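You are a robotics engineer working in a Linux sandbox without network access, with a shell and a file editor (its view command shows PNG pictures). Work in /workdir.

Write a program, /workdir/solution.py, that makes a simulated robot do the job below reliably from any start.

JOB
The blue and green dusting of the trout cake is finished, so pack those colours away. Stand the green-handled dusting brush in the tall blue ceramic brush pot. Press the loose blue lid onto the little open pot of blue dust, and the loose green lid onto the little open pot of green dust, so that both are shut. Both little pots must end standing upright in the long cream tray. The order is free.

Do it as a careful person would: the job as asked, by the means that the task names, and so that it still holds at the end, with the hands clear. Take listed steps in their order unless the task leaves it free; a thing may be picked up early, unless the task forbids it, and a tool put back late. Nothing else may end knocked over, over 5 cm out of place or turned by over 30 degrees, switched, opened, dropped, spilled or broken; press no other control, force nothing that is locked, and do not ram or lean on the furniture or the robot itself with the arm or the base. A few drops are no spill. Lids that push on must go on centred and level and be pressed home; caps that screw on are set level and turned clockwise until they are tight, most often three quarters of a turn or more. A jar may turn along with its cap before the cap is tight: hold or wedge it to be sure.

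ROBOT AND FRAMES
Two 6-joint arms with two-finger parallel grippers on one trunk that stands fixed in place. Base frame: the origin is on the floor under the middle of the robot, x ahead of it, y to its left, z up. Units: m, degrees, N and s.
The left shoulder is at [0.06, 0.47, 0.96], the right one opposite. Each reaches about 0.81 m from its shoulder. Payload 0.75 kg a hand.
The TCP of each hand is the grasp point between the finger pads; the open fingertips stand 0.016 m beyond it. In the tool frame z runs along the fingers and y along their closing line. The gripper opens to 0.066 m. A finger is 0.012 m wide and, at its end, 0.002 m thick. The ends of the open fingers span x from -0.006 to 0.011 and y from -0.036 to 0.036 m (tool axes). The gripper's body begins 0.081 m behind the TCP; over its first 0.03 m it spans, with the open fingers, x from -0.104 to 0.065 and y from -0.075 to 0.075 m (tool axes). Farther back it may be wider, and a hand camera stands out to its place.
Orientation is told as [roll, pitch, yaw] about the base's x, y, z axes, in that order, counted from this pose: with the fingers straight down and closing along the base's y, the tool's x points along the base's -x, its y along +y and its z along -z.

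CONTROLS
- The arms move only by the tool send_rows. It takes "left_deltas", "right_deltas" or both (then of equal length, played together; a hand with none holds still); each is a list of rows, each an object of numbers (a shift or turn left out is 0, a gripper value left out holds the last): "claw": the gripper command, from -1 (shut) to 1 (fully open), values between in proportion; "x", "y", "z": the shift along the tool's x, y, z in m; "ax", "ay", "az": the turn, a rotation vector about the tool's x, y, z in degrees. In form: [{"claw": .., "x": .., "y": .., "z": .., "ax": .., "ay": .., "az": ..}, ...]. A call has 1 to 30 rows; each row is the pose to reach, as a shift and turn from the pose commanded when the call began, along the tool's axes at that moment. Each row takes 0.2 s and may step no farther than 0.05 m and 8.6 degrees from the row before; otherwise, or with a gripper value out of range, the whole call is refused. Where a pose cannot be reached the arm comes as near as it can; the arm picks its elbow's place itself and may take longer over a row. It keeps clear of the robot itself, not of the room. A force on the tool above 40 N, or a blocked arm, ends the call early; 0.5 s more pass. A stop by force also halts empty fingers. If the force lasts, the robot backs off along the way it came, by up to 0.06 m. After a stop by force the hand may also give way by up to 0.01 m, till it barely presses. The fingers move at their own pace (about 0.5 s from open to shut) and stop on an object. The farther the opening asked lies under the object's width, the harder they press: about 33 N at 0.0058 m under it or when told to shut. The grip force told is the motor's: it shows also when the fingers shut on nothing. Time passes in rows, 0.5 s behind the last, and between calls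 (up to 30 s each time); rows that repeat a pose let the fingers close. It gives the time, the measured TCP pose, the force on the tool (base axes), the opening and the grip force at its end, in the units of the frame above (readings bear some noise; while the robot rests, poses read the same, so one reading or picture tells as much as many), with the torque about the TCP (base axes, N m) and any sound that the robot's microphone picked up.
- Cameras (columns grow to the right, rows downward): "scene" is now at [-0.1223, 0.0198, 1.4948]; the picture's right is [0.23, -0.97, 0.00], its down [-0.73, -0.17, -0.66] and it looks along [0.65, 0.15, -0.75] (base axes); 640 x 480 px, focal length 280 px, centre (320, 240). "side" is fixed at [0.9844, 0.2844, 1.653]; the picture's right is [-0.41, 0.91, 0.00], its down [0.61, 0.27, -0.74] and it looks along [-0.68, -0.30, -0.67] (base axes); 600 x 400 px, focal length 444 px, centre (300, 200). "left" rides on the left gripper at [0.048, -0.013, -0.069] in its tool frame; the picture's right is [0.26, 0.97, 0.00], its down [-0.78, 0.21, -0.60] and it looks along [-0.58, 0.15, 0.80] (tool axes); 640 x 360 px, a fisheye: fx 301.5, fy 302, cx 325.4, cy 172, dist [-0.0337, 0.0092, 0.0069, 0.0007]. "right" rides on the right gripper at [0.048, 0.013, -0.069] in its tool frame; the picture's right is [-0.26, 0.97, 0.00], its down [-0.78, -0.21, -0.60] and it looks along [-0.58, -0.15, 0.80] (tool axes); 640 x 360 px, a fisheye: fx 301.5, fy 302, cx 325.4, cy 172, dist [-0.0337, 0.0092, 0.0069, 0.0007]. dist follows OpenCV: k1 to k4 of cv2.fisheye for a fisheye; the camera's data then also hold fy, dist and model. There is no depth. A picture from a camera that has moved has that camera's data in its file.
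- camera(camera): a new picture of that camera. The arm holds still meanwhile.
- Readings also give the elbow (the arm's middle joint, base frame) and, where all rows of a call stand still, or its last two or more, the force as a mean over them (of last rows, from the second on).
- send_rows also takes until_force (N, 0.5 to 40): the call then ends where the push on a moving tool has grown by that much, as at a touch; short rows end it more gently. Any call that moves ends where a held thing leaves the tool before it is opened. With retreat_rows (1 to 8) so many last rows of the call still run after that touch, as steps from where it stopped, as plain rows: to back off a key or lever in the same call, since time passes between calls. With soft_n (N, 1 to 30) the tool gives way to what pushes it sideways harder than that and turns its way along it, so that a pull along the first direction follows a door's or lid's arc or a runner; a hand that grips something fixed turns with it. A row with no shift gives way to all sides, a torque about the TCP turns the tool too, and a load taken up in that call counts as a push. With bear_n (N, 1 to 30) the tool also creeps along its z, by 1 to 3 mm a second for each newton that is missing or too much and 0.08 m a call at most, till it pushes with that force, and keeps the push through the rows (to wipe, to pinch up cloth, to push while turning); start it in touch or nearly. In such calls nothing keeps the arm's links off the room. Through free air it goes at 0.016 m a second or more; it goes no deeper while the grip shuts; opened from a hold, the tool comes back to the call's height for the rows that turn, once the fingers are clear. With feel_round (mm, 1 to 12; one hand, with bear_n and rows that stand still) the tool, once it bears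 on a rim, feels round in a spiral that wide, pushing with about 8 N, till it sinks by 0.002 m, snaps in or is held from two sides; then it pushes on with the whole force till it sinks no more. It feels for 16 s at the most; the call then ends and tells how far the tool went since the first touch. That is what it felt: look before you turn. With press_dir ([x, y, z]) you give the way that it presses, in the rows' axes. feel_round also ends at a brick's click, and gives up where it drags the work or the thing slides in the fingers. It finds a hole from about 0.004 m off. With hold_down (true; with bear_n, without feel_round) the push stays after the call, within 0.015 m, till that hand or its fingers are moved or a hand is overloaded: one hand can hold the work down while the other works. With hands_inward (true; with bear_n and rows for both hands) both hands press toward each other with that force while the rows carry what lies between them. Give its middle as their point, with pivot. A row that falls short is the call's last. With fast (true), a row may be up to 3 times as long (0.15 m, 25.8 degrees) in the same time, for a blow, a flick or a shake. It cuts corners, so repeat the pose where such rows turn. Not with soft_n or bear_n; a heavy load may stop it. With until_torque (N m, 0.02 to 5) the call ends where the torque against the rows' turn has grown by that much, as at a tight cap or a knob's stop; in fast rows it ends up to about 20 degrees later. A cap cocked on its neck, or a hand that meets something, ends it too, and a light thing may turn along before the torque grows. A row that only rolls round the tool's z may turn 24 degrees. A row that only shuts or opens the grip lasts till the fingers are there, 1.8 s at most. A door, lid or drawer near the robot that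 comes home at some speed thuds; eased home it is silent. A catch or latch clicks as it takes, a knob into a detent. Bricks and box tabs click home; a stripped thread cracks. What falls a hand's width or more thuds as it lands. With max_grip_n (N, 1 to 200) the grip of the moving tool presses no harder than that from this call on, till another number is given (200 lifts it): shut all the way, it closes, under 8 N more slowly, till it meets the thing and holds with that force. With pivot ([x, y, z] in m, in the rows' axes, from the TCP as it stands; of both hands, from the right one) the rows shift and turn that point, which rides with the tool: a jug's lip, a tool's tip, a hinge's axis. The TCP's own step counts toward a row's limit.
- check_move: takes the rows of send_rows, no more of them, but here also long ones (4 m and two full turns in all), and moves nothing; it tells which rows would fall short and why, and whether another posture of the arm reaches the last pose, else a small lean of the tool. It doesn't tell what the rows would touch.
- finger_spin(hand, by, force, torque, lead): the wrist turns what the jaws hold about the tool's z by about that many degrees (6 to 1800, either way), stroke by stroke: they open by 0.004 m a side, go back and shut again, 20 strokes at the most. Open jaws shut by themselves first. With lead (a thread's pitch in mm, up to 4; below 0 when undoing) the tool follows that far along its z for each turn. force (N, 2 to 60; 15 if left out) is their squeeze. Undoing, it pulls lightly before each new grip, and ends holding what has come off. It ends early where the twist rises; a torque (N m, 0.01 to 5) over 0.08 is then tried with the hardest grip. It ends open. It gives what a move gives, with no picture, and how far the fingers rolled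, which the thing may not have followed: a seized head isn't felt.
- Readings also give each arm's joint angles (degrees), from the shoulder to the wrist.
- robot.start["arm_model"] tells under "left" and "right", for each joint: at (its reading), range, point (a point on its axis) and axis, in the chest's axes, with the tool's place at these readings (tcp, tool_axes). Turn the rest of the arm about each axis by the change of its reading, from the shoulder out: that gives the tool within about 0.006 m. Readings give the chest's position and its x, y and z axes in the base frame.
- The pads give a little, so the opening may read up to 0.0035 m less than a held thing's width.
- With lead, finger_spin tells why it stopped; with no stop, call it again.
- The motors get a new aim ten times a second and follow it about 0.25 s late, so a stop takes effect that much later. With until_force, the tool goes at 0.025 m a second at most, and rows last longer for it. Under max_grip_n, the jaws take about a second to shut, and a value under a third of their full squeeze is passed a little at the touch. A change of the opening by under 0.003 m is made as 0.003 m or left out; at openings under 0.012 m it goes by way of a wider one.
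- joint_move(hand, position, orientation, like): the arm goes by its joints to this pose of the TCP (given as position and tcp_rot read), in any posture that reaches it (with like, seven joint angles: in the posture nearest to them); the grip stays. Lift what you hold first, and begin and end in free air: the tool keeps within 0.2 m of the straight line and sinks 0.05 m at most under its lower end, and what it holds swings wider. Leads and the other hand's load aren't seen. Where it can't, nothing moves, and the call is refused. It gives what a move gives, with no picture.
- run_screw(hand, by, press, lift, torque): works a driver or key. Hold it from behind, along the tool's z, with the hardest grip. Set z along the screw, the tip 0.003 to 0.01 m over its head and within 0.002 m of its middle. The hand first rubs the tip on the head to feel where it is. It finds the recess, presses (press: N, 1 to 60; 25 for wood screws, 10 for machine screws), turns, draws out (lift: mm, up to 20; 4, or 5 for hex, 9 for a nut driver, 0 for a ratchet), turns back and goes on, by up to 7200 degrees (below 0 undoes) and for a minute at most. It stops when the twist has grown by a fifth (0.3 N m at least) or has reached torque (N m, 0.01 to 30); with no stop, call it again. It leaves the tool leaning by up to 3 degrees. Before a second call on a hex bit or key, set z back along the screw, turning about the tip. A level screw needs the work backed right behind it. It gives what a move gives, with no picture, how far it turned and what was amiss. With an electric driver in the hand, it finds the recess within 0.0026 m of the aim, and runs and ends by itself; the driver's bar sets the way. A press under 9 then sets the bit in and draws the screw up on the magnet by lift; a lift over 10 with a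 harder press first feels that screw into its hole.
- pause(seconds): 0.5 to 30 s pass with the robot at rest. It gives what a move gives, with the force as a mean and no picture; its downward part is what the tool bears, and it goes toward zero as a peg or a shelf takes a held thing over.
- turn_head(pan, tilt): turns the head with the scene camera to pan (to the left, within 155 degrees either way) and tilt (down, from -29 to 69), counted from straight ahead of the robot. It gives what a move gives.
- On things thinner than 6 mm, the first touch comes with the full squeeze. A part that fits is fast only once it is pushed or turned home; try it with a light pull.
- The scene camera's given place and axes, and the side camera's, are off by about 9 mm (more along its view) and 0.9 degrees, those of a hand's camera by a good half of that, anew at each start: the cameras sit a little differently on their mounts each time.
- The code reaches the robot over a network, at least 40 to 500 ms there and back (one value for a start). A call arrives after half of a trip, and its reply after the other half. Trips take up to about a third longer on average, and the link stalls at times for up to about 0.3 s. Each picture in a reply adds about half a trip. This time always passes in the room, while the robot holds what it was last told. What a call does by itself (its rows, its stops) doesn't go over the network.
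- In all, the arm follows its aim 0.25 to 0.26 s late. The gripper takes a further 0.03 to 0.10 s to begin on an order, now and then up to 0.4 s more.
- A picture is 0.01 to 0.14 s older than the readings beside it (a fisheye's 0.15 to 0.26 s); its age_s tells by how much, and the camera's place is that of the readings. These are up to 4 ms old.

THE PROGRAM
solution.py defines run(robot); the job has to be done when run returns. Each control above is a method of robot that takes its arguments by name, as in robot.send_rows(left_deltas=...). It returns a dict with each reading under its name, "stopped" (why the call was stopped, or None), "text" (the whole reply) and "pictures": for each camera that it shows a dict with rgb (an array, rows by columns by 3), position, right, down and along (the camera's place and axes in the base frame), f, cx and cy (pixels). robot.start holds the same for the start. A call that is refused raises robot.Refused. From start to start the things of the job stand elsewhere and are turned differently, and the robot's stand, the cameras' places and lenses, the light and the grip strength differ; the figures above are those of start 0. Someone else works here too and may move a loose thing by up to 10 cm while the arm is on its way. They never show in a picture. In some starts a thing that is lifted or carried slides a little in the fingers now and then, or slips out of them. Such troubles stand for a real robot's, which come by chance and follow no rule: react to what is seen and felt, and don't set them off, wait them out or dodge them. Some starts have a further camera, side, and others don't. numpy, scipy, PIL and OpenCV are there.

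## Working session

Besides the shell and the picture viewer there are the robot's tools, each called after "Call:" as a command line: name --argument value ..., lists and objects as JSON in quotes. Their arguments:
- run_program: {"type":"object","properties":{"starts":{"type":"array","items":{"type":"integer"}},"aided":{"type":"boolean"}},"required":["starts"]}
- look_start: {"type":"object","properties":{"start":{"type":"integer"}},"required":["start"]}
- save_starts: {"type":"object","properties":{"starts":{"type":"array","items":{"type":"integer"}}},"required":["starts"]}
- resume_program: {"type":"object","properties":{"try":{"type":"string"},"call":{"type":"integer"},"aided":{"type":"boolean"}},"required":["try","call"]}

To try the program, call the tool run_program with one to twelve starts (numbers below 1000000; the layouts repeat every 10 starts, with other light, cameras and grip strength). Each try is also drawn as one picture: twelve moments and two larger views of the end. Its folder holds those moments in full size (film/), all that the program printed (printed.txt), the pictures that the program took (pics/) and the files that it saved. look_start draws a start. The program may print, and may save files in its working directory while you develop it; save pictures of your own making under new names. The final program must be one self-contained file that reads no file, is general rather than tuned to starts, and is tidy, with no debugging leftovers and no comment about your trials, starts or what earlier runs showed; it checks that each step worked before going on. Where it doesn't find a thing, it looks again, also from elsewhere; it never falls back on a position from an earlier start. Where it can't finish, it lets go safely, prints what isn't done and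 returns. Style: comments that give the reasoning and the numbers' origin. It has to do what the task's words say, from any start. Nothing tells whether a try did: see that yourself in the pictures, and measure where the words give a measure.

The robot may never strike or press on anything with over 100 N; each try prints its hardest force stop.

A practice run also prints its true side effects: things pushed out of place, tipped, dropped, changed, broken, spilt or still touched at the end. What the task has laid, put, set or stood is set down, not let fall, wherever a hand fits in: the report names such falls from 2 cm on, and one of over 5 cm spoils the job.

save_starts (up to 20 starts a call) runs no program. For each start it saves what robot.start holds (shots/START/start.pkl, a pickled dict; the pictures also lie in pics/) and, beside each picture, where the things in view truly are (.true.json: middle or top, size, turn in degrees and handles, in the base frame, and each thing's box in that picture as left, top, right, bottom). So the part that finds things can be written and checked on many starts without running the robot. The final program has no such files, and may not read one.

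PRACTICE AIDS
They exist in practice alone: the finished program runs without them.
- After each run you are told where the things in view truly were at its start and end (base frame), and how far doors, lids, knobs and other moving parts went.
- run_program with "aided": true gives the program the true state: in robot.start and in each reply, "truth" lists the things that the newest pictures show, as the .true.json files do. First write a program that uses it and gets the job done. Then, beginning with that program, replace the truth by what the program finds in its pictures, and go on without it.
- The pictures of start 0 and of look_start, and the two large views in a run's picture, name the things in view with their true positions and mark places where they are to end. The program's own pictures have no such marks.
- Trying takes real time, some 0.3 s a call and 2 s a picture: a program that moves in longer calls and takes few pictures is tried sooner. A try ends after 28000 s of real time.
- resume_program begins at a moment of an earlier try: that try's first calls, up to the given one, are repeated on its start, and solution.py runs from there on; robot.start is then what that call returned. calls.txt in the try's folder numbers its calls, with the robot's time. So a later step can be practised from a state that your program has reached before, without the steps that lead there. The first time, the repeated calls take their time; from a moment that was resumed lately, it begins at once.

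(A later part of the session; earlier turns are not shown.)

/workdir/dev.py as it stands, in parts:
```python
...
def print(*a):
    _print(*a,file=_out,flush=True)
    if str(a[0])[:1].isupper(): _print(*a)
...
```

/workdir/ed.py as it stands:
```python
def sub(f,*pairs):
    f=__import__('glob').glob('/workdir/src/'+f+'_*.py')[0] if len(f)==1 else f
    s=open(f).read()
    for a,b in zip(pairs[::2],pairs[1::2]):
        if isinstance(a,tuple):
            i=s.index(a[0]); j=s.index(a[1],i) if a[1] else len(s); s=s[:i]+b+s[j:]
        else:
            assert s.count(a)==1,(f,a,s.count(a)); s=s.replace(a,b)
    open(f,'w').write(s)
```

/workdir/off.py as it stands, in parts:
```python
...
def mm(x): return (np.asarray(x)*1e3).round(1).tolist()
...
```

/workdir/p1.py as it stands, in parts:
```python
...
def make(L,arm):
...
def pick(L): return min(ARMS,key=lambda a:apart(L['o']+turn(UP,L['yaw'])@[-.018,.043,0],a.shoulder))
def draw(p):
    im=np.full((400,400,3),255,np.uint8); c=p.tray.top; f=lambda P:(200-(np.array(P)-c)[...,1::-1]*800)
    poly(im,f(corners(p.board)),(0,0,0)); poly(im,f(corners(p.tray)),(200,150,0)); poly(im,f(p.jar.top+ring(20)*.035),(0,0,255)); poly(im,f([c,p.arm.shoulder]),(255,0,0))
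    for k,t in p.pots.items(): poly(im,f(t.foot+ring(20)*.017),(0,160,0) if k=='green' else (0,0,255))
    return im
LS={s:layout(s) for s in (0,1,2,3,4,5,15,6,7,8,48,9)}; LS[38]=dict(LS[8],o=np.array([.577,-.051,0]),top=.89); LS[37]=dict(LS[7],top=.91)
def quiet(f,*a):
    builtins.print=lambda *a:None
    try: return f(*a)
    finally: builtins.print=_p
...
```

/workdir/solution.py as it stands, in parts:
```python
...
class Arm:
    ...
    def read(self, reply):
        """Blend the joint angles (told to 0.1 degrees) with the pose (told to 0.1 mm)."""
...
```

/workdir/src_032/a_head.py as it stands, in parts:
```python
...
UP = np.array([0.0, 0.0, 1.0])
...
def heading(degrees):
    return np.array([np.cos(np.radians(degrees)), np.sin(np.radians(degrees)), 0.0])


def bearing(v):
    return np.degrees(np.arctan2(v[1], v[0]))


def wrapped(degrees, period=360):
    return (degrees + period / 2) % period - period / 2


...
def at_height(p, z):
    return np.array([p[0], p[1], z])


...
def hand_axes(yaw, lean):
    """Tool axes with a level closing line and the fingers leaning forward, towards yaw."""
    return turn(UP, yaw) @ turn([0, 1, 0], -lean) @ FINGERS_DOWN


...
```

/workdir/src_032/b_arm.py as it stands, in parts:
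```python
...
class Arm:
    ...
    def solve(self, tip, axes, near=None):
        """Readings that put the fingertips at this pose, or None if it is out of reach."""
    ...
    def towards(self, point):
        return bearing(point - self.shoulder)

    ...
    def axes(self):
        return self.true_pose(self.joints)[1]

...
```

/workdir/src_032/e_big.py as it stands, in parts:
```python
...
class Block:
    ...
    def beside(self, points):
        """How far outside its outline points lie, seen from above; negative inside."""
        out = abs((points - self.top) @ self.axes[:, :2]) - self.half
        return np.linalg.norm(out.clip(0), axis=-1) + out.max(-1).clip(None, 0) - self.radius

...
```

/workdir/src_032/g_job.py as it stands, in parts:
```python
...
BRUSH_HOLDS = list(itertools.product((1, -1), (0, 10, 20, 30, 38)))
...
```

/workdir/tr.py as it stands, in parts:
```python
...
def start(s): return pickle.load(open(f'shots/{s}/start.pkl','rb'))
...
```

View /workdir/runs/032_start76/film.png

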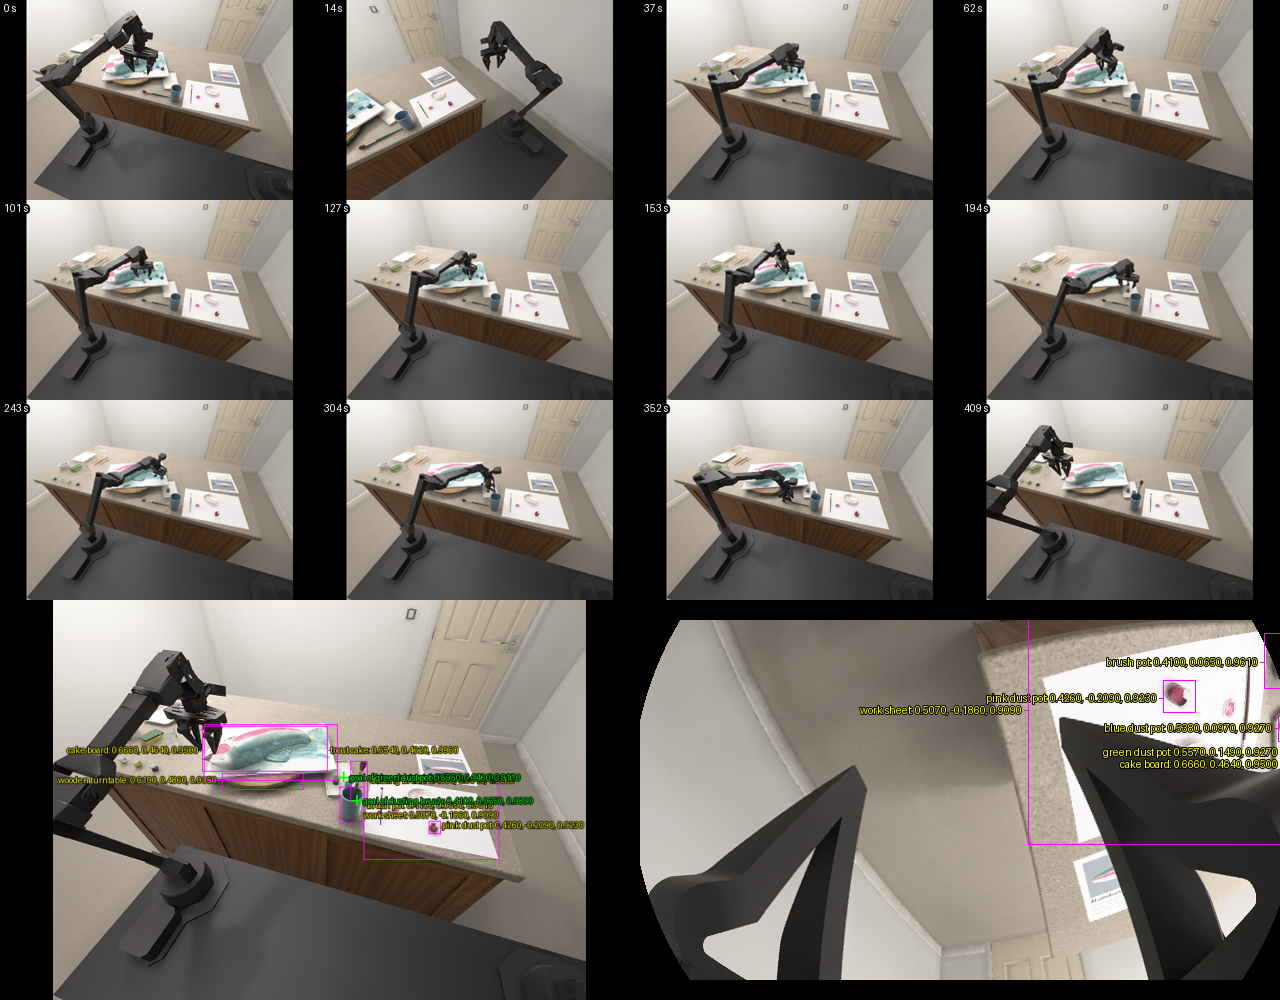

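```bash
cd /workdir && sed -n '/^top/p;/== shut green/,/== stow/p' runs/032_start78/dev.txt | grep -v 'spot\|press' | cut -c1-130; grep -h -B1 -A2 'spot .* 0\.3[0-9]$' runs/032*/dev.txt | cut -c1-110; grep -h '^tray\|known' runs/032_start7[19]/dev.txt
```

```text
top 0.8998552347084275 right [ 0.  -0.   0.3  2.  -2.5  0.5  0.  -0.2] [-0.7  1.9 -1.2  0.2 -0.2 -0.6]
== shut green 66.1
  fit the green open pot [541.7, -54.3, 948.8] 0.88 view 21
  fit the green lid [493.3, -18.1, 948.9] 0.85 view 24
take the green lid [-0.1, 0.3, -0.0] 0.96 view 27
   touch [-0.8, -0.3, 0.7] 3.0
down t 112.7 [-0.8, 0.4, 0.6] D [0.0, -0.4, -0.1, 0.1, -0.2, -0.1] F [-6.0, -8.0, 2.0] w 0.0409 0.1
grip t 114.0 [0.0, 0.0, 0.0] D [-0.0, -0.4, -0.1, -0.0, -0.2, -0.0] F [-9.0, -12.0, 0.0] w 0.0325 32.9
held [-0.6, -0.0, 1.0] [0.0, 0.2, 0.7] 0.83 lean 30 view 28
held [0.0, 0.2, 0.7] [0.3, 0.0, 0.6] 0.7 lean 32 view 29
  fit the green open pot [541.6, -54.2, 948.9] 0.9 view 29
over 3 slide 0.0 [1.5, -1.6, -21.2]
seat t 125.5 [-0.3, -1.3, 3.4] D [0.2, -0.1, -0.8, -0.2, 0.1, 0.5] F [-6.0, -6.0, 2.0] w 0.0325 32.9
push rise 27.9 t 127.5 [-0.6, -0.8, 3.1] D [-0.1, 0.0, -0.2, -0.0, 0.2, -0.1] F [-12.0, -10.0, 1.0] w 0.0325 33.0
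held [0.0, 0.2, 0.7] [0.3, 0.0, 0.5] 0.69 lean 32 view 32
  fit the green open pot [540.8, -54.5, 948.8] 0.85 view 32
over 3 slide 0.0 [-1.1, -0.6, -21.7]
seat t 138.1 [-3.4, -0.4, 3.3] D [0.1, 0.2, -0.3, -0.2, 0.2, 0.4] F [-2.0, -3.0, 7.0] w 0.0325 32.9
push rise 28.1 t 140.1 [-3.4, -0.4, 3.3] D [-0.0, 0.2, -0.2, 0.0, 0.4, -0.0] F [3.0, 3.0, 9.0] w 0.0325 32.9
held [0.0, 0.2, 0.7] [0.3, 0.1, 0.5] 0.69 lean 32 view 35
  fit the green open pot [540.5, -55.1, 948.9] 0.81 view 35
over 3 slide 0.0 [1.3, -0.0, -20.7]
seat t 151.3 [0.8, -0.6, 3.4] D [0.1, -0.4, -0.3, -0.1, -0.3, 0.4] F [-19.0, -17.0, -5.0] w 0.0325 32.8
push rise 28.1 t 153.2 [0.9, -0.5, 3.3] D [-0.1, 0.2, -0.3, 0.2, 0.3, -0.1] F [4.0, 3.0, 9.0] w 0.0325 33.2
held [0.0, 0.2, 0.7] [0.4, 0.0, 0.5] 0.73 lean 33 view 38
  fit the green open pot [541.2, -54.8, 948.8] 0.83 view 38
over 3 slide 0.0 [-0.2, 0.2, -22.5]
seat t 163.8 [-2.5, -1.2, 3.6] D [0.2, -0.1, -0.8, -0.3, 0.1, 0.1] F [-14.0, -13.0, -3.0] w 0.0325 32.8
push rise 28.1 t 165.8 [-2.6, -0.9, 3.4] D [-0.1, 0.0, 0.1, 0.1, -0.1, -0.0] F [-6.0, -5.0, 4.0] w 0.0325 32.9
held [0.0, 0.2, 0.7] [0.3, -0.1, 0.5] 0.75 lean 32 view 41
  fit the green open pot [540.7, -55.0, 948.9] 0.82 view 41
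over 3 slide 0.0 [-0.7, -0.7, -21.7]
seat t 177.0 [-2.7, 0.2, 1.1] D [0.2, -0.1, -0.2, -0.3, -0.1, 0.0] F [-10.0, -9.0, 1.0] w 0.0325 32.9
push rise 25.7 t 179.0 [-2.7, 0.2, 1.0] D [-0.0, 0.0, -0.1, 0.1, 0.0, -0.0] F [-0.0, 0.0, 7.0] w 0.0325 32.7
== stow green 190.6
  known [587.9, -200.8, 918.4] 158.0 0.53
  spot the blue shut pot 0.008 [662.8, -210.8, 908.4] 0.34
  spot the blue shut pot 0.03 [662.8, -210.8, 908.4] 0.62
  fit the blue shut pot [662.9, -210.5, 908.4] 0.79 view 82
--
  spot the blue shut pot 0.008 [558.1, 79.8, 895.8] 0.68
  spot the green shut pot 0.008 [575.4, 37.6, 895.8] 0.38
Both pots are shut and stand in the tray; the brush stands in its pot.
tray [618.0, 186.0, 925.1] 111.0 0.32 view 6
tray [619.8, 185.1, 925.1] 110.5 0.44 view 31
  known [619.8, 185.1, 925.1] 110.5 0.44
tray [620.8, 185.3, 925.1] 109.5 0.37 view 53
  known [620.8, 185.3, 925.1] 109.5 0.37
tray [621.1, 184.9, 925.1] 109.5 0.29 view 78
  known [621.1, 184.9, 925.1] 109.5 0.29
tray [537.0, 114.0, 915.9] 80.5 0.4 view 6
tray [539.3, 118.4, 915.9] 80.5 0.5 view 31
  known [539.3, 118.4, 915.9] 80.5 0.5
tray [538.0, 111.4, 915.9] 80.0 0.43 view 53
  known [538.0, 120.4, 915.9] 81.5 0.42
tray [537.5, 114.1, 915.9] 80.5 0.31 view 78
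  known [537.5, 114.1, 915.9] 80.5 0.31
```

```bash
cd /workdir && cat p1.py tr.py; ls shots | wc -l
```

```text
from off import *
import builtins
_p=builtins.print
def layout(s):
    T=truth(s); g=lambda n:np.array(T[n].get('centre',T[n].get('top'))); o=at_height(g('blue dust pot'),0); R=turn(UP,bearing(g('green dust pot')-o)-113.3)
    return dict(o=o,yaw=bearing(R[:,0]),tray=(at_height(g('pot tray_top'),0)-o)@R,tyaw=T['pot tray_top']['yaw']-bearing(R[:,0]),jar=(at_height(g('brush pot'),0)-o)@R,brush=(at_height(g('dusting brush'),0)-o)@R,byaw=T['dusting brush']['yaw']-bearing(R[:,0]),top=g('blue dust pot')[2]-.0625)
ST=start(0); ARMS=[Arm(Fake(ST),s,ST) for s in('left','right')]
def make(L,arm):
    R=turn(UP,L['yaw']); W=lambda p,z:at_height(L['o']+R@np.r_[p[:2],0],L['top']+z)
    p=Packer.__new__(Packer); p.arm=arm; p.top=L['top']; p.brush_up=False; p.load=np.zeros((0,3))
    p.jar=Block(W(L['jar'],JAR_HEIGHT),radius=JAR_RADIUS); p.board=Block(W([.011,.237],.048),114+L['yaw'],BOARD_SIZE); p.tray=Block(W(L['tray'],.014),L['tyaw']+L['yaw'],TRAY_SIZE)
    p.lids={'green':Small('green','lid',W([-.088,.119],.048)),'blue':Small('blue','lid',W([.022,.048],.048))}
    p.pots={'green':Small('green','open pot',W([-.037,.086],.048)),'blue':Small('blue','open pot',W([0,0],.048))}
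    for t in [*p.lids.values(),*p.pots.values()]: t.seen=True
    p.bristles=L['byaw']+L['yaw']+90; p.grip=W(L['brush'],0)+heading(p.bristles)*.0225
    return p
def job(p):
    out=[]
    lean=lambda a:int(round(np.degrees(np.arccos(-a[2,2]))))
    for c in('green','blue'):
        lid,pot=p.lids[c],p.pots[c]
        try:
            a,b=p.plan_lid(lid,pot); out.append(('L',lean(a),int(wrapped(bearing(a[:,1])-p.board.yaw)),mm(p.clearance([(lid.foot+UP*.01,a)],AJAR,[lid])[0])))
        except Trouble: out.append('FAIL lid '+c)
        lid.seen=False; pot.become('shut pot')
        try:
            pl,a,b=p.plan_stow(pot); pot.foot=pl; pl=pl+UP*POT_GRIP
            out.append(('S',lean(a),mm(p.clearance([(pl,b)],AJAR,[pot])[0]),int(1e3*apart(pl,p.arm.shoulder)),int(1e3*(min(-p.tray.beside(pl)-.004,p.board.beside(pl)-.002)-LID_RADIUS))))
        except Trouble: out.append('FAIL stow '+c)
    try: out.append(p.plan_brush(p.grip,p.bristles)[0])
    except Trouble: out.append('FAIL brush')
    return out
def pick(L): return min(ARMS,key=lambda a:apart(L['o']+turn(UP,L['yaw'])@[-.018,.043,0],a.shoulder))
def draw(p):
    im=np.full((400,400,3),255,np.uint8); c=p.tray.top; f=lambda P:(200-(np.array(P)-c)[...,1::-1]*800)
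    poly(im,f(corners(p.board)),(0,0,0)); poly(im,f(corners(p.tray)),(200,150,0)); poly(im,f(p.jar.top+ring(20)*.035),(0,0,255)); poly(im,f([c,p.arm.shoulder]),(255,0,0))
    for k,t in p.pots.items(): poly(im,f(t.foot+ring(20)*.017),(0,160,0) if k=='green' else (0,0,255))
    return im
LS={s:layout(s) for s in (0,1,2,3,4,5,15,6,7,8,48,9)}; LS[38]=dict(LS[8],o=np.array([.577,-.051,0]),top=.89); LS[37]=dict(LS[7],top=.91)
def quiet(f,*a):
    builtins.print=lambda *a:None
    try: return f(*a)
    finally: builtins.print=_p
if __name__=='__main__':
    ims=[]
    for s,L in LS.items():
        p=make(L,pick(L)); t=time.time(); o=quiet(job,p); print(s,*o,round(time.time()-t)); ims.append(draw(p))
        if len(sys.argv)>1: print('    ',round(L['yaw']),mm(L['tray'])[:2],round(L['tyaw']%180),mm(L['jar'])[:2],mm(L['brush'])[:2],round(L['byaw']))
    mont(ims,5,'pics/m.png')
import json,glob,pickle
def truth(s):
    T={}
    for f in sorted(glob.glob(f'shots/{s}/pics/*.true.json')):
        for t in json.load(open(f))['things']:
            n=t['name']+('_top' if 'top' in t else '')
            T.setdefault(n,t)
    return T
def start(s): return pickle.load(open(f'shots/{s}/start.pkl','rb'))
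if __name__=='__main__':
  for s in range(20):
    T=truth(s); d=start(s)
    print('==',s,d['left_position'],d['right_position'],d['head pan, tilt'],d['chest position'],list(d['pictures']),d['pictures']['scene']['f'],d['pictures']['scene']['position'],d['pictures']['left']['f'])
    for n in sorted(T):
        t=T[n]
        if s<11: print('   ',n,t.get('centre',t.get('top')),t.get('size'),t.get('yaw'),t.get('tilt'),t.get('foot_top_z'))
80
```

```bash
cd /workdir && python3 p1.py v; cat p2.py
```

```text
0 ('L', 10, 0, 9.8) ('S', 10, 25.3, 574, 24) ('L', 30, -35, 3.6) ('S', 30, 15.5, 538, 19) (1, 30) 6
     0 [-107.0, -30.0] 96 [-238.9, -165.1] [-242.0, -28.1] 2
1 ('L', 10, 0, 9.8) ('S', 34, 13.8, 661, 12) ('L', 22, -49, 3.8) ('S', 38, 9.4, 672, 12) (1, 30) 9
     6 [9.0, -46.3] 105 [-169.2, -147.3] [-241.7, -29.7] 3
2 ('L', 10, 0, 9.8) ('S', 10, 10.3, 514, 24) ('L', 10, -42, 5.2) ('S', 10, 18.3, 564, 20) (1, 30) 5
     -5 [-10.7, -78.1] 115 [-237.2, -166.9] [-241.4, -29.8] 3
3 ('L', 18, 0, 9.7) ('S', 26, 9.4, 632, 12) ('L', 34, -37, 4.7) ('S', 38, 9.3, 683, 14) (1, 30) 7
     -1 [-69.2, -55.0] 107 [-238.7, -165.4] [-241.6, -27.5] 3
4 ('L', 10, 0, 9.8) ('S', 10, 25.3, 526, 35) ('L', 10, -45, 3.0) ('S', 10, 14.5, 571, 18) (1, 30) 9
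     3 [-54.4, -94.1] 16 [-237.8, -165.7] [-241.0, -28.3] 3
5 ('L', 10, 0, 9.8) ('S', 30, 25.0, 650, 36) ('L', 10, -36, 5.2) ('S', 18, 10.5, 600, 18) (1, 30) 12
     7 [37.1, -68.9] 139 [-237.5, -167.0] [-241.2, -29.5] 3
15 ('L', 10, 0, 9.8) ('S', 38, 10.4, 684, 18) ('L', 22, -35, 3.5) ('S', 54, 10.2, 738, 14) (1, 30) 12
     7 [36.1, -68.8] 139 [-237.4, -166.0] [-241.1, -28.6] 3
6 ('L', 18, 0, 9.7) ('S', 18, 14.1, 572, 18) ('L', 34, -40, 6.4) ('S', 30, 11.7, 622, 18) (1, 30) 8
     -1 [-54.0, -82.3] 22 [-237.1, -165.8] [-241.4, -28.8] 2
7 ('L', 22, 0, 9.6) ('S', 38, 10.1, 627, 8) ('L', 34, -37, 5.1) ('S', 38, 2.7, 675, 6) (1, 30) 7
     -3 [3.8, -57.9] 15 [-236.3, -167.5] [-240.8, -30.6] 3
8 ('L', 30, 0, 9.5) ('S', 30, 14.2, 638, 20) ('L', 34, 15, 9.1) ('S', 22, 10.6, 587, 18) (-1, 30) 6
     -5 [20.1, -53.3] 162 [-163.3, -142.1] [-241.3, -29.0] 2
48 ('L', 10, 0, 9.8) ('S', 46, 3.2, 713, 18) ('L', 26, -34, 2.9) ('S', 38, 3.5, 675, 6) (1, 30) 9
     -6 [21.6, -54.1] 163 [-161.3, -143.1] [-241.0, -31.7] 3
9 ('L', 10, 0, 9.8) ('S', 22, 13.8, 620, 24) ('L', 22, -48, 4.6) ('S', 22, 10.5, 616, 14) (1, 30) 8
     1 [-53.0, -85.8] 78 [-238.0, -166.5] [-240.7, -28.3] 3
38 ('L', 54, 0, 9.2) ('S', 46, 15.9, 692, 20) ('L', 54, 41, 6.0) ('S', 38, 13.0, 643, 18) (-1, 10) 3
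     -5 [20.1, -53.3] 162 [-163.3, -142.1] [-241.3, -29.0] 2
37 ('L', 22, 0, 9.6) ('S', 38, 10.1, 627, 8) ('L', 34, -37, 5.1) ('S', 38, 1.9, 671, 6) (1, 30) 6
     -3 [3.8, -57.9] 15 [-236.3, -167.5] [-240.8, -30.6] 3
from p1 import *
ims=[]
for s in (7,48,15):
    L=LS[s]; p=make(L,pick(L))
    for t in p.lids.values(): t.seen=False
    for t in p.pots.values(): t.become('shut pot'); t.seen=False
    places,rooms=p.tray_floor(); im=np.full((600,600,3),255,np.uint8); c=p.tray.top; f=lambda P:(300-(np.array(P)-c)[...,1::-1]*2600)
    poly(im,f(corners(p.board)),(0,0,0)); poly(im,f(corners(p.tray)),(200,150,0))
    for pl,r in zip(places,rooms):
        m,a=max((p.best_pose(pl+UP*POT_GRIP,l,None) for l in range(10,59,4)),key=lambda x:x[0])
        if a is None: continue
        P=pl+UP*POT_GRIP+hand_points(AJAR,-1)@a.T; D=np.array([b.distance(P) for b in p.blocks()]); i,j=np.unravel_index(D.argmin(),D.shape)
        cv2.putText(im,str(int(round(D.min()*1e3))),tuple((f(pl)+[-6,4]).astype(int).tolist()),0,.35,(255,0,0) if j<56 else (0,150,0) if j<64 else (0,0,255))
    ims.append(im)
mont(ims,3,'pics/m.png')
```

View /workdir/pics/m.png

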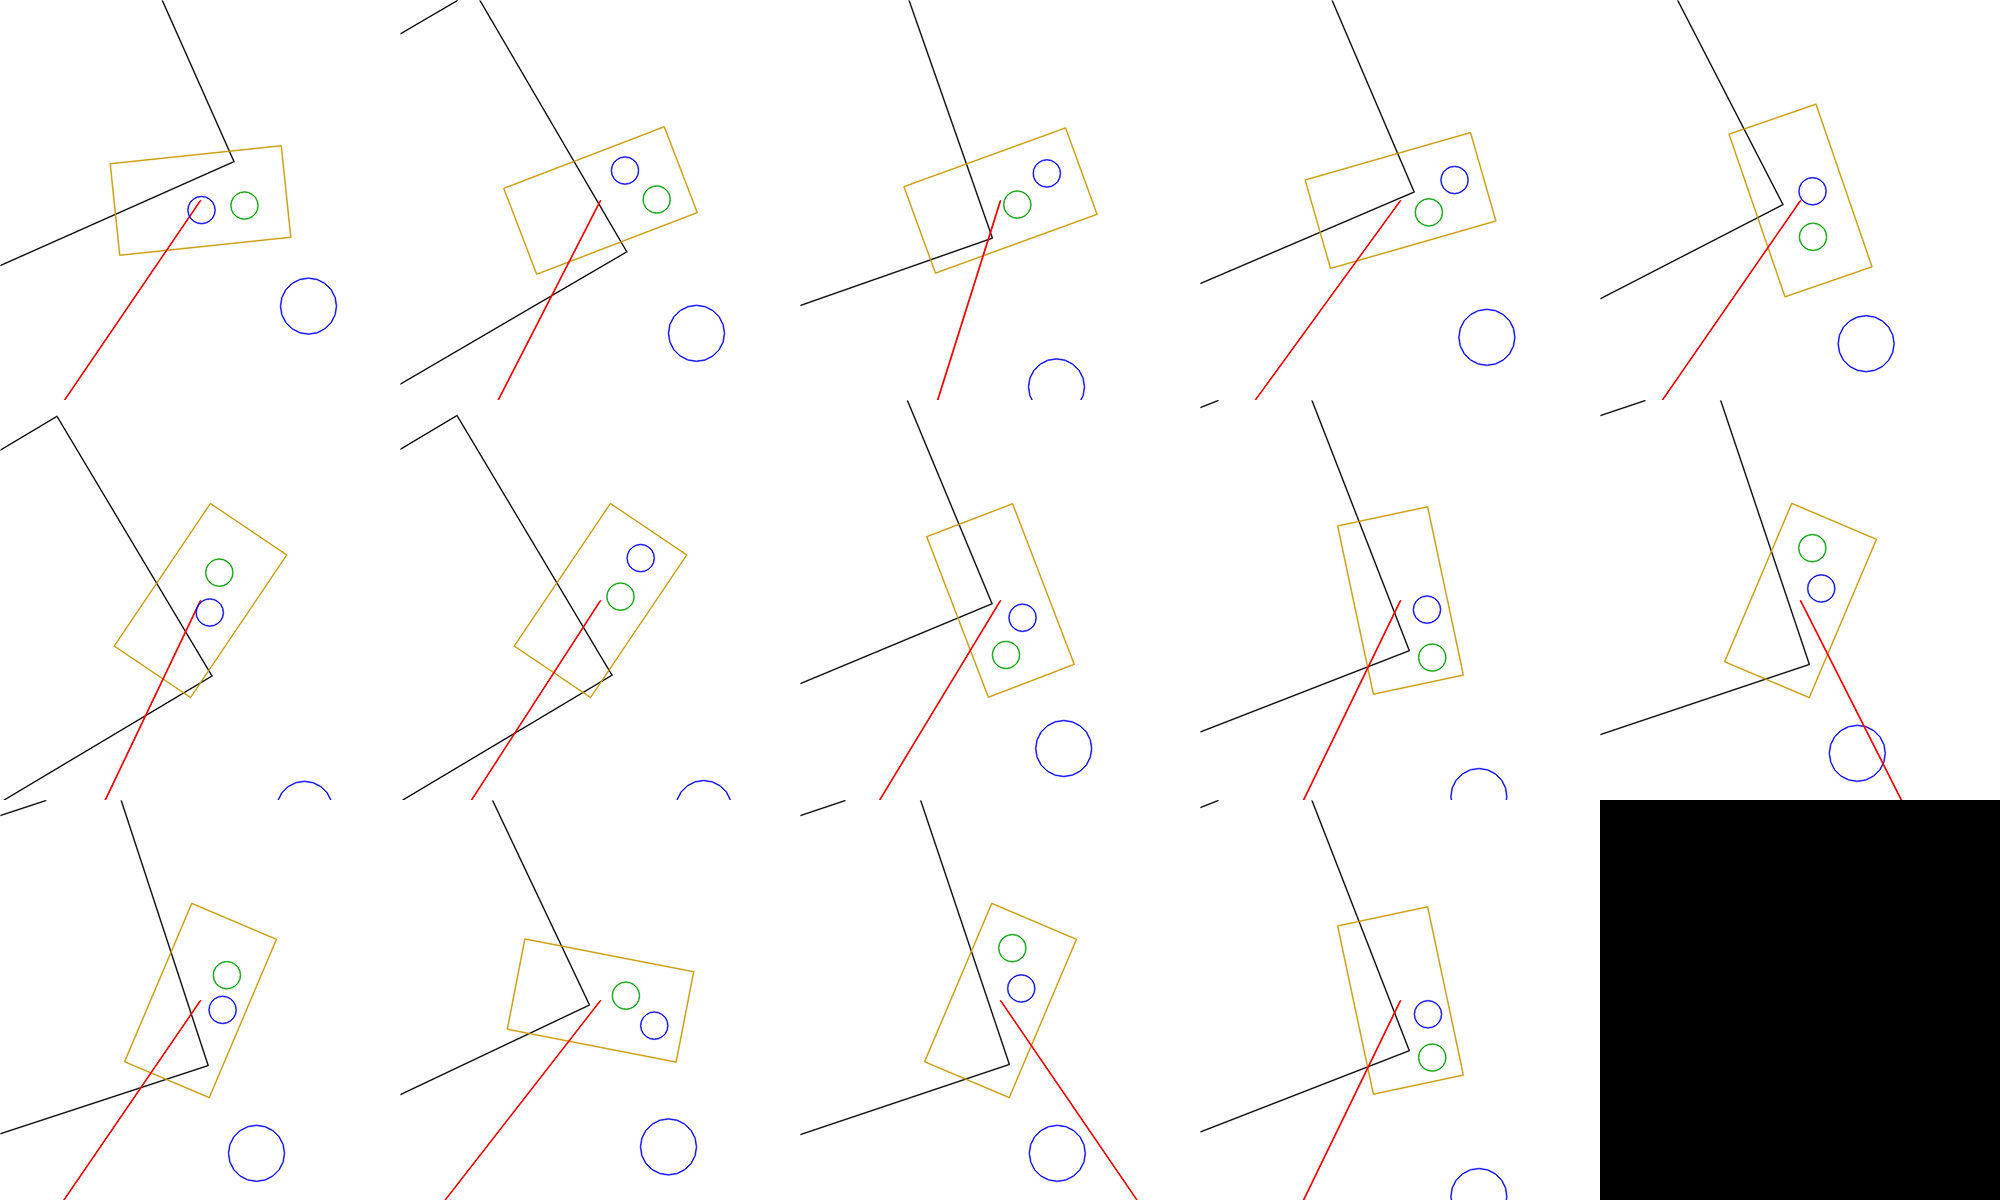

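```bash
cd /workdir && cat > p4.py <<'E'
from p1 import *
os_=[L['o'] for L in LS.values()]
ims=[]
for k in range(int(sys.argv[1]),int(sys.argv[2])):
    r=np.random.default_rng(k)
    while True:
        L=dict(LS[0],o=os_[r.integers(len(os_))]+[*r.uniform(-.03,.03,2),0],yaw=r.uniform(-8,8),tray=np.array([r.uniform(-.11,.04),r.uniform(-.1,-.025),0]),tyaw=r.uniform(0,180),top=r.uniform(.888,.912))
        if r.random()<.3: L['jar']=np.array([r.uniform(-.24,-.15),r.uniform(-.19,-.12),0])
        p=make(L,pick(L))
        if p.board.beside(p.tray.top)>-.005 and p.tray.beside(p.jar.top)>.04: break
    o=quiet(job,p); f=[x for x in o if isinstance(x,str)]
    S=[x for x in o if x[0]=='S']
    if f or min(x[2] for x in S)<2 or max(x[1] for x in o[:-1])>50:
        q=make(L,[a for a in ARMS if a is not p.arm][0])
        print(k,p.arm.side,mm(L['o'])[:2],*o,'| other:',[x for x in quiet(job,q) if isinstance(x,str)] if f else '',flush=True)
        if f: cv2.imwrite(f'pics/f{k}.png',draw(p)[...,::-1])
E
(timeout 560 python3 p4.py 0 45 > /tmp/a & timeout 560 python3 p4.py 45 90 > /tmp/b; wait); cat /tmp/a /tmp/b | tr -d "'"
```

```text
0 left [688.1, 254.0] (L, 26, 0, 9.6) (S, 42, 10.4, 700, 12) (L, 38, -40, 7.2) (S, 58, 6.8, 749, 36) (1, 30) | other: 
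2 left [609.8, 192.7] (L, 10, 0, 9.8) (S, 38, 9.0, 686, 12) (L, 26, -32, 2.1) (S, 58, 6.0, 746, 8) (1, 30) | other: 
8 left [625.2, 137.1] (L, 18, 0, 9.7) (S, 58, 5.9, 749, 8) (L, 34, -34, 3.4) (S, 46, 3.2, 709, 6) (1, 20) | other: 
13 left [598.3, -32.3] (L, 34, 0, 9.4) (S, 34, 9.7, 671, 17) (L, 58, -39, 6.9) (S, 58, 12.0, 627, 14) FAIL brush | other: [FAIL lid blue]
15 left [680.9, 225.7] (L, 26, 0, 9.6) (S, 38, 9.7, 682, 12) (L, 38, -33, 3.4) (S, 54, 10.3, 738, 14) (1, 30) | other: 
18 right [590.0, -64.2] (L, 50, 9, 9.2) (S, 50, 20.8, 658, 24) (L, 54, 41, 6.3) (S, 38, 11.3, 635, 18) (-1, 10) | other: 
21 left [606.6, 129.8] (L, 14, 0, 9.8) (S, 42, 1.2, 691, 6) (L, 34, -33, 3.2) (S, 46, -1.2, 713, 22) (1, 30) | other: 
25 right [591.0, -555.8] (L, 10, 0, 9.8) (S, 10, 11.5, 514, 26) (L, 10, -42, 5.5) (S, 10, 13.0, 447, 18) FAIL brush | other: [FAIL lid green, FAIL stow green, FAIL lid blue, FAIL stow blue, FAIL brush]
27 left [607.8, 169.3] (L, 10, 0, 9.8) (S, 42, 1.2, 680, 6) (L, 26, -35, 3.1) (S, 46, -1.2, 716, 6) (1, 30) | other: 
30 left [638.5, 143.0] (L, 22, 0, 9.6) (S, 58, 4.6, 749, 8) (L, 38, -41, 7.3) (S, 50, 0.1, 726, 18) (1, 30) | other: 
33 left [581.1, -26.5] (L, 30, 0, 9.5) (S, 58, 8.3, 676, 5) (L, 54, -39, 8.0) FAIL stow blue FAIL brush | other: []
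34 left [646.8, 216.7] (L, 18, 0, 9.7) (S, 58, 8.3, 742, 12) (L, 34, -35, 3.9) (S, 42, 8.7, 695, 12) (1, 30) | other: 
38 left [618.0, 171.2] (L, 14, 0, 9.8) (S, 38, 7.3, 684, 12) (L, 30, -39, 5.0) (S, 58, 8.9, 743, 12) (1, 30) | other: 
45 left [672.3, 242.6] (L, 18, 0, 9.7) (S, 30, 10.7, 624, 6) (L, 34, -35, 3.7) (S, 42, 1.2, 698, 6) (1, 30) | other: 
46 left [625.6, 213.4] (L, 10, 0, 9.8) (S, 42, 10.6, 690, 12) (L, 30, -35, 3.5) (S, 58, 9.6, 746, 26) (1, 30) | other: 
66 left [601.5, -33.5] (L, 34, -10, 9.4) (S, 42, 12.0, 701, 24) (L, 58, -43, 5.4) (S, 58, 9.2, 694, 12) FAIL brush | other: [FAIL lid blue]
79 right [584.1, -74.3] (L, 54, 0, 9.2) (S, 46, 24.8, 646, 36) (L, 50, 41, 7.8) (S, 38, 14.6, 617, 35) (-1, 10) | other: 
89 left [688.8, 258.6] (L, 26, 0, 9.6) (S, 58, 9.6, 752, 12) (L, 38, -34, 3.6) (S, 46, 3.2, 710, 18) (1, 30) | other: 
```

```bash
cd /workdir && cat > p5.py <<'E'
from p1 import *
# brush planning over jar places and brush shifts, for each stand
for s in sys.argv[1:]:
    L0=LS[int(s)]; r=np.random.default_rng(1); bad=[]; N=40; H=collections.Counter()
    for k in range(N):
        L=dict(L0,o=L0['o']+[*r.uniform(-.03,.03,2),0],yaw=r.uniform(-8,8),top=r.uniform(.888,.912))
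        if k%2: L['jar']=np.array([r.uniform(-.27,-.15),r.uniform(-.25,-.11),0])
        p=make(L,pick(L))
        for t in [*p.lids.values(),*p.pots.values()]: t.seen=False
        try: H[quiet(p.plan_brush,p.grip,p.bristles)[0]]+=1
        except Trouble:
            g=[(w,l) for w,l in BRUSH_HOLDS if p.arm.solve(p.grip+UP*.03,hand_axes(p.bristles+90+90*w,w*l)) is not None]
            bad.append((k,p.arm.side,round(L['yaw']),mm(p.jar.top-p.arm.shoulder)[:2],mm(p.grip-p.arm.shoulder)[:2],len(g)))
    print(s,dict(H),*bad,sep='\n   ')
E
(python3 p5.py 2 8 > /tmp/a & python3 p5.py 38 7 4 > /tmp/b; wait); cat /tmp/a /tmp/b
```

```text
2
   {(1, 30): 33, (1, 0): 1, (1, 10): 2, (1, 38): 3}
   (21, 'right', 1, [377.0, -304.3], [282.5, -96.7], 5)
8
   {(-1, 30): 40}
38
   {(-1, 0): 3, (-1, 30): 11, (-1, 10): 10, (-1, 20): 6, (1, 20): 1}
   (5, 'left', 1, [295.5, -624.6], [302.7, -516.8], 6)
   (7, 'left', -7, [279.9, -707.7], [282.8, -471.4], 10)
   (8, 'left', 1, [366.2, -646.1], [283.6, -512.7], 8)
   (10, 'left', -5, [353.3, -631.3], [286.2, -489.4], 8)
   (24, 'left', 4, [368.4, -652.8], [281.0, -522.4], 7)
   (27, 'left', 2, [352.4, -690.4], [292.6, -518.5], 6)
   (29, 'left', -3, [297.9, -720.8], [275.3, -496.6], 8)
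   (32, 'left', 2, [352.4, -640.3], [268.7, -507.5], 8)
   (38, 'left', -2, [367.0, -648.9], [293.2, -510.4], 7)
7
   {(1, 30): 36, (1, 20): 4}
4
   {(1, 30): 40}
```

```bash
cd /workdir && cat > p6.py <<'E'
from p1 import *
a=ARMS[1]; print(np.degrees(a.limits).round().tolist(), a.hinges.round(1).tolist())
jar=at_height(a.shoulder+[.377,-.304,0],1.005); grip=at_height(a.shoulder+[.2825,-.0967,0],.9); br=93
lim=a.limits.copy(); a.limits=lim*0+[-9,9]
for w in(1,-1):
    g=hand_axes(br+90+90*w,w*30); q=a.solve(grip,g); print('grasp',w,None if q is None else np.degrees(q).round().tolist())
    for yaw in range(0,360,15):
        s=hand_axes(yaw,w*(30+20-90)); shaft=s@g.T@heading(br); q=a.solve(jar+UP*.015+shaft*.125,s)
        q2=a.solve(jar+UP*(.009-.105)+shaft*.125-at_height(shaft,0)*.0525,s)
        if q is not None: print('  ',yaw,np.degrees(q).round().astype(int).tolist(),None if q2 is None else np.degrees(q2).round().astype(int).tolist())
E
python3 p6.py
```

```text
[[-172.0, 172.0], [-101.0, 67.0], [40.0, 175.0], [-172.0, 172.0], [-102.0, 123.0], [-172.0, 172.0]] [[0.0, 0.0, 1.0], [0.0, 1.0, 0.0], [0.0, 1.0, 0.0], [0.9, -0.0, 0.3], [0.0, 1.0, 0.0], [-0.0, 0.0, -1.0]]
grasp 1 [1.0, -5.0, 130.0, -36.0, 59.0, 108.0]
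   60 [-27, 29, 40, -42, 108, 259] [-25, 25, 68, -40, 91, 276]
   75 [-27, 21, 53, -39, 94, 251] [-25, 19, 79, -40, 78, 267]
   90 [-28, 15, 63, -35, 82, 240] [-26, 13, 87, -39, 66, 256]
   105 [-30, 10, 69, -28, 72, 227] [-29, 8, 94, -35, 54, 241]
   120 [-34, 7, 74, -19, 64, 209] [-32, 5, 98, -26, 43, 221]
   135 [-37, 5, 76, -6, 59, 189] [-37, 3, 100, -9, 37, 193]
   150 [-41, 6, 76, 8, 60, -193] [-42, 3, 100, 12, 38, -199]
   165 [-45, 7, 73, 21, 65, -213] [-46, 5, 98, 28, 45, -225]
   180 [-48, 11, 68, 30, 74, -229] [-50, 9, 93, 36, 56, -244]
   195 [-50, 16, 61, 36, 84, -242] [-52, 14, 86, 40, 68, -258]
   210 [-51, 22, 51, 40, 97, -253] [-53, 20, 77, 40, 80, -269]
   225 [-51, 31, 37, 43, 110, -260] [-53, 26, 66, 40, 93, -278]
grasp -1 [3.0, -4.0, 131.0, -36.0, 59.0, 291.0]
   0 [-47, 13, 64, 29, 75, -47] [-49, 10, 90, 35, 57, -62]
   15 [-49, 18, 57, 35, 86, -60] [-51, 14, 83, 39, 69, -76]
   30 [-50, 24, 47, 40, 98, -70] [-52, 20, 75, 40, 81, -87]
   45 [-50, 32, 33, 44, 112, -77] [-52, 26, 65, 40, 93, -96]
   240 [-28, 30, 36, -43, 109, 76] [-26, 25, 67, -40, 91, 94]
   255 [-28, 22, 49, -39, 96, 68] [-26, 19, 77, -40, 79, 85]
   270 [-29, 17, 59, -34, 84, 58] [-27, 13, 85, -38, 66, 74]
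   285 [-31, 12, 65, -27, 74, 44] [-30, 9, 91, -34, 55, 59]
   300 [-34, 9, 69, -18, 66, 28] [-33, 6, 95, -24, 45, 39]
   315 [-37, 8, 71, -5, 62, 8] [-37, 4, 97, -8, 39, 12]
   330 [-41, 8, 71, 8, 62, -12] [-41, 4, 97, 11, 40, -18]
   345 [-44, 10, 68, 20, 67, -31] [-45, 6, 94, 27, 47, -43]
```

```bash
cd /workdir && python3 -c "
from ed import sub
sub('b','roll = wrapped(bearing(axes[:, 1]) - 90 - self.towards(tip))','roll = wrapped(self.towards(tip) + 90 - bearing(axes[:, 1]))')" && (python3 p1.py > /tmp/a & python3 p5.py 2 8 4 > /tmp/b; wait); cat /tmp/a /tmp/b | tr -d "'"
```

```text
0 (L, 10, 0, 9.8) (S, 10, 25.3, 574, 24) (L, 30, -35, 3.6) (S, 30, 15.5, 538, 19) FAIL brush 7
1 (L, 10, 0, 9.8) (S, 34, 13.8, 661, 12) (L, 22, -49, 3.8) (S, 38, 9.4, 672, 12) FAIL brush 9
2 (L, 10, 0, 9.8) (S, 10, 10.3, 514, 24) (L, 10, -42, 5.2) (S, 10, 18.3, 564, 20) (1, 30) 6
3 (L, 18, 0, 9.7) (S, 26, 9.4, 632, 12) (L, 34, -37, 4.7) (S, 38, 9.3, 683, 14) FAIL brush 8
4 (L, 10, 0, 9.8) (S, 10, 25.3, 526, 35) (L, 10, -45, 3.0) (S, 10, 14.5, 571, 18) FAIL brush 9
5 (L, 10, 0, 9.8) (S, 30, 25.0, 650, 36) (L, 10, -36, 5.2) (S, 18, 10.5, 600, 18) FAIL brush 12
15 (L, 10, 0, 9.8) (S, 38, 10.4, 684, 18) (L, 22, -35, 3.5) (S, 54, 10.2, 738, 14) FAIL brush 13
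6 (L, 18, 0, 9.7) (S, 18, 14.1, 572, 18) (L, 34, -40, 6.4) (S, 30, 11.7, 622, 18) FAIL brush 9
7 (L, 22, 0, 9.6) (S, 38, 10.1, 627, 8) (L, 34, -37, 5.1) (S, 38, 2.7, 675, 6) FAIL brush 7
8 (L, 30, 0, 9.5) (S, 30, 14.2, 638, 20) (L, 34, 15, 9.1) (S, 22, 10.6, 587, 18) (1, 30) 6
48 (L, 10, 0, 9.8) (S, 46, 3.2, 713, 18) (L, 26, -34, 2.9) (S, 38, 3.5, 675, 6) FAIL brush 9
9 (L, 10, 0, 9.8) (S, 22, 13.8, 620, 24) (L, 22, -48, 4.6) (S, 22, 10.5, 616, 14) FAIL brush 9
38 (L, 54, 0, 9.2) (S, 46, 15.9, 692, 20) (L, 54, 41, 6.0) (S, 38, 13.0, 643, 18) (1, 10) 4
37 (L, 22, 0, 9.6) (S, 38, 10.1, 627, 8) (L, 34, -37, 5.1) (S, 38, 1.9, 671, 6) FAIL brush 7
2
   {(1, 30): 40}
8
   {(1, 30): 40}
4
   {(1, 30): 3, (1, 10): 1, (1, 0): 2, (1, 38): 3, (1, 20): 2}
   (1, left, 5, [312.2, -486.4], [252.4, -250.5], 5)
   (4, left, 0, [280.7, -395.9], [277.1, -236.0], 5)
   (6, left, 2, [273.2, -414.9], [263.4, -255.2], 5)
   (7, left, -7, [266.9, -404.7], [270.2, -167.7], 5)
   (8, left, 1, [279.2, -368.7], [270.8, -209.0], 5)
   (11, left, 6, [339.9, -442.5], [245.4, -272.9], 5)
   (12, left, 2, [259.8, -422.8], [249.0, -263.3], 5)
   (13, left, -5, [342.3, -332.0], [282.6, -217.7], 5)
   (14, left, 6, [265.1, -409.9], [243.3, -251.5], 5)
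   (15, left, 3, [345.1, -380.7], [268.1, -264.1], 5)
   (16, left, 4, [289.1, -416.3], [272.9, -257.2], 5)
   (17, left, 5, [318.7, -469.5], [283.5, -272.0], 5)
   (18, left, -2, [273.2, -396.1], [273.5, -236.1], 5)
   (20, left, 6, [293.8, -411.3], [273.2, -252.7], 5)
   (21, left, 1, [375.0, -445.3], [280.8, -236.3], 5)
   (23, left, -2, [319.6, -419.8], [273.9, -237.8], 5)
   (24, left, 4, [282.5, -378.0], [268.2, -218.8], 5)
   (25, left, -6, [244.2, -405.1], [259.8, -205.4], 5)
   (26, left, 8, [279.0, -408.9], [253.8, -251.0], 5)
   (27, left, 2, [339.4, -387.4], [279.8, -214.8], 5)
   (29, left, -3, [284.9, -417.8], [262.5, -192.9], 5)
   (30, left, -3, [285.2, -375.8], [290.1, -215.9], 5)
   (33, left, -2, [256.5, -333.9], [263.3, -228.2], 5)
   (34, left, 2, [288.6, -401.4], [278.0, -241.8], 5)
   (35, left, -8, [316.8, -405.3], [256.4, -191.0], 5)
   (36, left, -5, [268.6, -367.3], [277.3, -207.6], 5)
   (37, left, 8, [331.7, -416.7], [236.3, -269.2], 5)
   (38, left, -2, [278.6, -366.7], [280.4, -206.7], 5)
   (39, left, -2, [213.4, -430.8], [233.7, -218.4], 5)
```

```bash
cd /workdir && python3 -c "
from ed import sub
sub('b','roll = wrapped(self.towards(tip) + 90 - bearing(axes[:, 1]))','roll = wrapped(bearing(axes[:, 1]) - 90 - self.towards(tip)) * self.hinges[5, 2]','# Elbow up and wrist bent down, facing the goal.','# Elbow up and wrist bent down, facing the goal. The two arms count their turns opposite ways.')" && (python3 p1.py > /tmp/a & python3 p5.py 2 8 4 > /tmp/b; wait); cat /tmp/a | awk '{printf "%s:%s%s ",$1,$(NF-2),$(NF-1)}'; head -20 /tmp/b; python3 -c "
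from tr import *
import numpy as np,os
S=[start(s) for s in os.listdir('shots')]
for k in ('left','right'): print(np.array([s[k+'_tcp_rot'] for s in S]).__abs__().max(0), np.ptp([s['arm_model'][k]['axis'][6] for s in S],axis=0))"
```

```text
0:(1,30) 1:(1,30) 2:(1,30) 3:(1,30) 4:(1,30) 5:(1,30) 15:(1,30) 6:(1,30) 7:(1,30) 8:(1,30) 48:(1,30) 9:(1,30) 38:(1,10) 37:(1,30) 2
   {(1, 30): 40}
8
   {(1, 30): 40}
4
   {(1, 30): 40}
[0.6 0.6 0.1] [7.00e-03 1.21e-02 1.00e-04]
[0.6 0.5 0.3] [4.10e-03 1.17e-02 1.00e-04]
```

```bash
cd /workdir && ./mk final && python3 - <<'E'
import re,ast,collections
s=open('solution.py').read(); t=ast.parse(s)
loads=collections.Counter()
for n in ast.walk(t):
    if isinstance(n,ast.Name) and isinstance(n.ctx,ast.Load): loads[n.id]+=1
    if isinstance(n,ast.Attribute) and isinstance(n.ctx,ast.Load): loads['.'+n.attr]+=1
for n in ast.walk(t):
    if isinstance(n,ast.ClassDef):
        for f in n.body:
            if isinstance(f,ast.FunctionDef) and loads['.'+f.name]<1 and not f.name.startswith('__'): print('method',f.name)
    if isinstance(n,ast.Attribute) and isinstance(n.ctx,ast.Store) and not loads['.'+n.attr]: print('attr',n.attr)
    if isinstance(n,ast.FunctionDef):
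        L={x.id for x in ast.walk(n) if isinstance(x,ast.Name) and isinstance(x.ctx,ast.Load)}
        S={x.id for x in ast.walk(n) if isinstance(x,ast.Name) and isinstance(x.ctx,ast.Store)}|{a.arg for a in n.args.args}
        if S-L-{'_','self'}: print('local',n.name,S-L-{'_'})
for f in t.body:
    if isinstance(f,ast.FunctionDef) and not loads[f.name]: print('func',f.name)
    if isinstance(f,ast.Assign):
        for x in ast.walk(f.targets[0]):
            if isinstance(x,ast.Name) and not loads[x.id]: print('const',x.id)
print([(i+1,len(l)) for i,l in enumerate(s.split('\n')) if len(l)>120], loads['.rays'])
E
grep -n 'options\|force' solution.py
```

```text
1565 solution.py
method on_level
attr force
func run
[(565, 121), (947, 122), (973, 123), (984, 124), (1018, 123), (1565, 123)] 1
156:# A nearly straight arm turns joint friction into a force reading close to the 40 N stop.
266:        self.force = np.array(told.get("mean force", told["force"]))
292:    def send(self, aims, **options):
307:            self.read(self.robot.send_rows(**{self.side + "_deltas": rows}, **options))
393:    def grip(self, opening, force=200):
395:        self.read(self.robot.send_rows(**{self.side + "_deltas": [row] * 3}, max_grip_n=force))
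```

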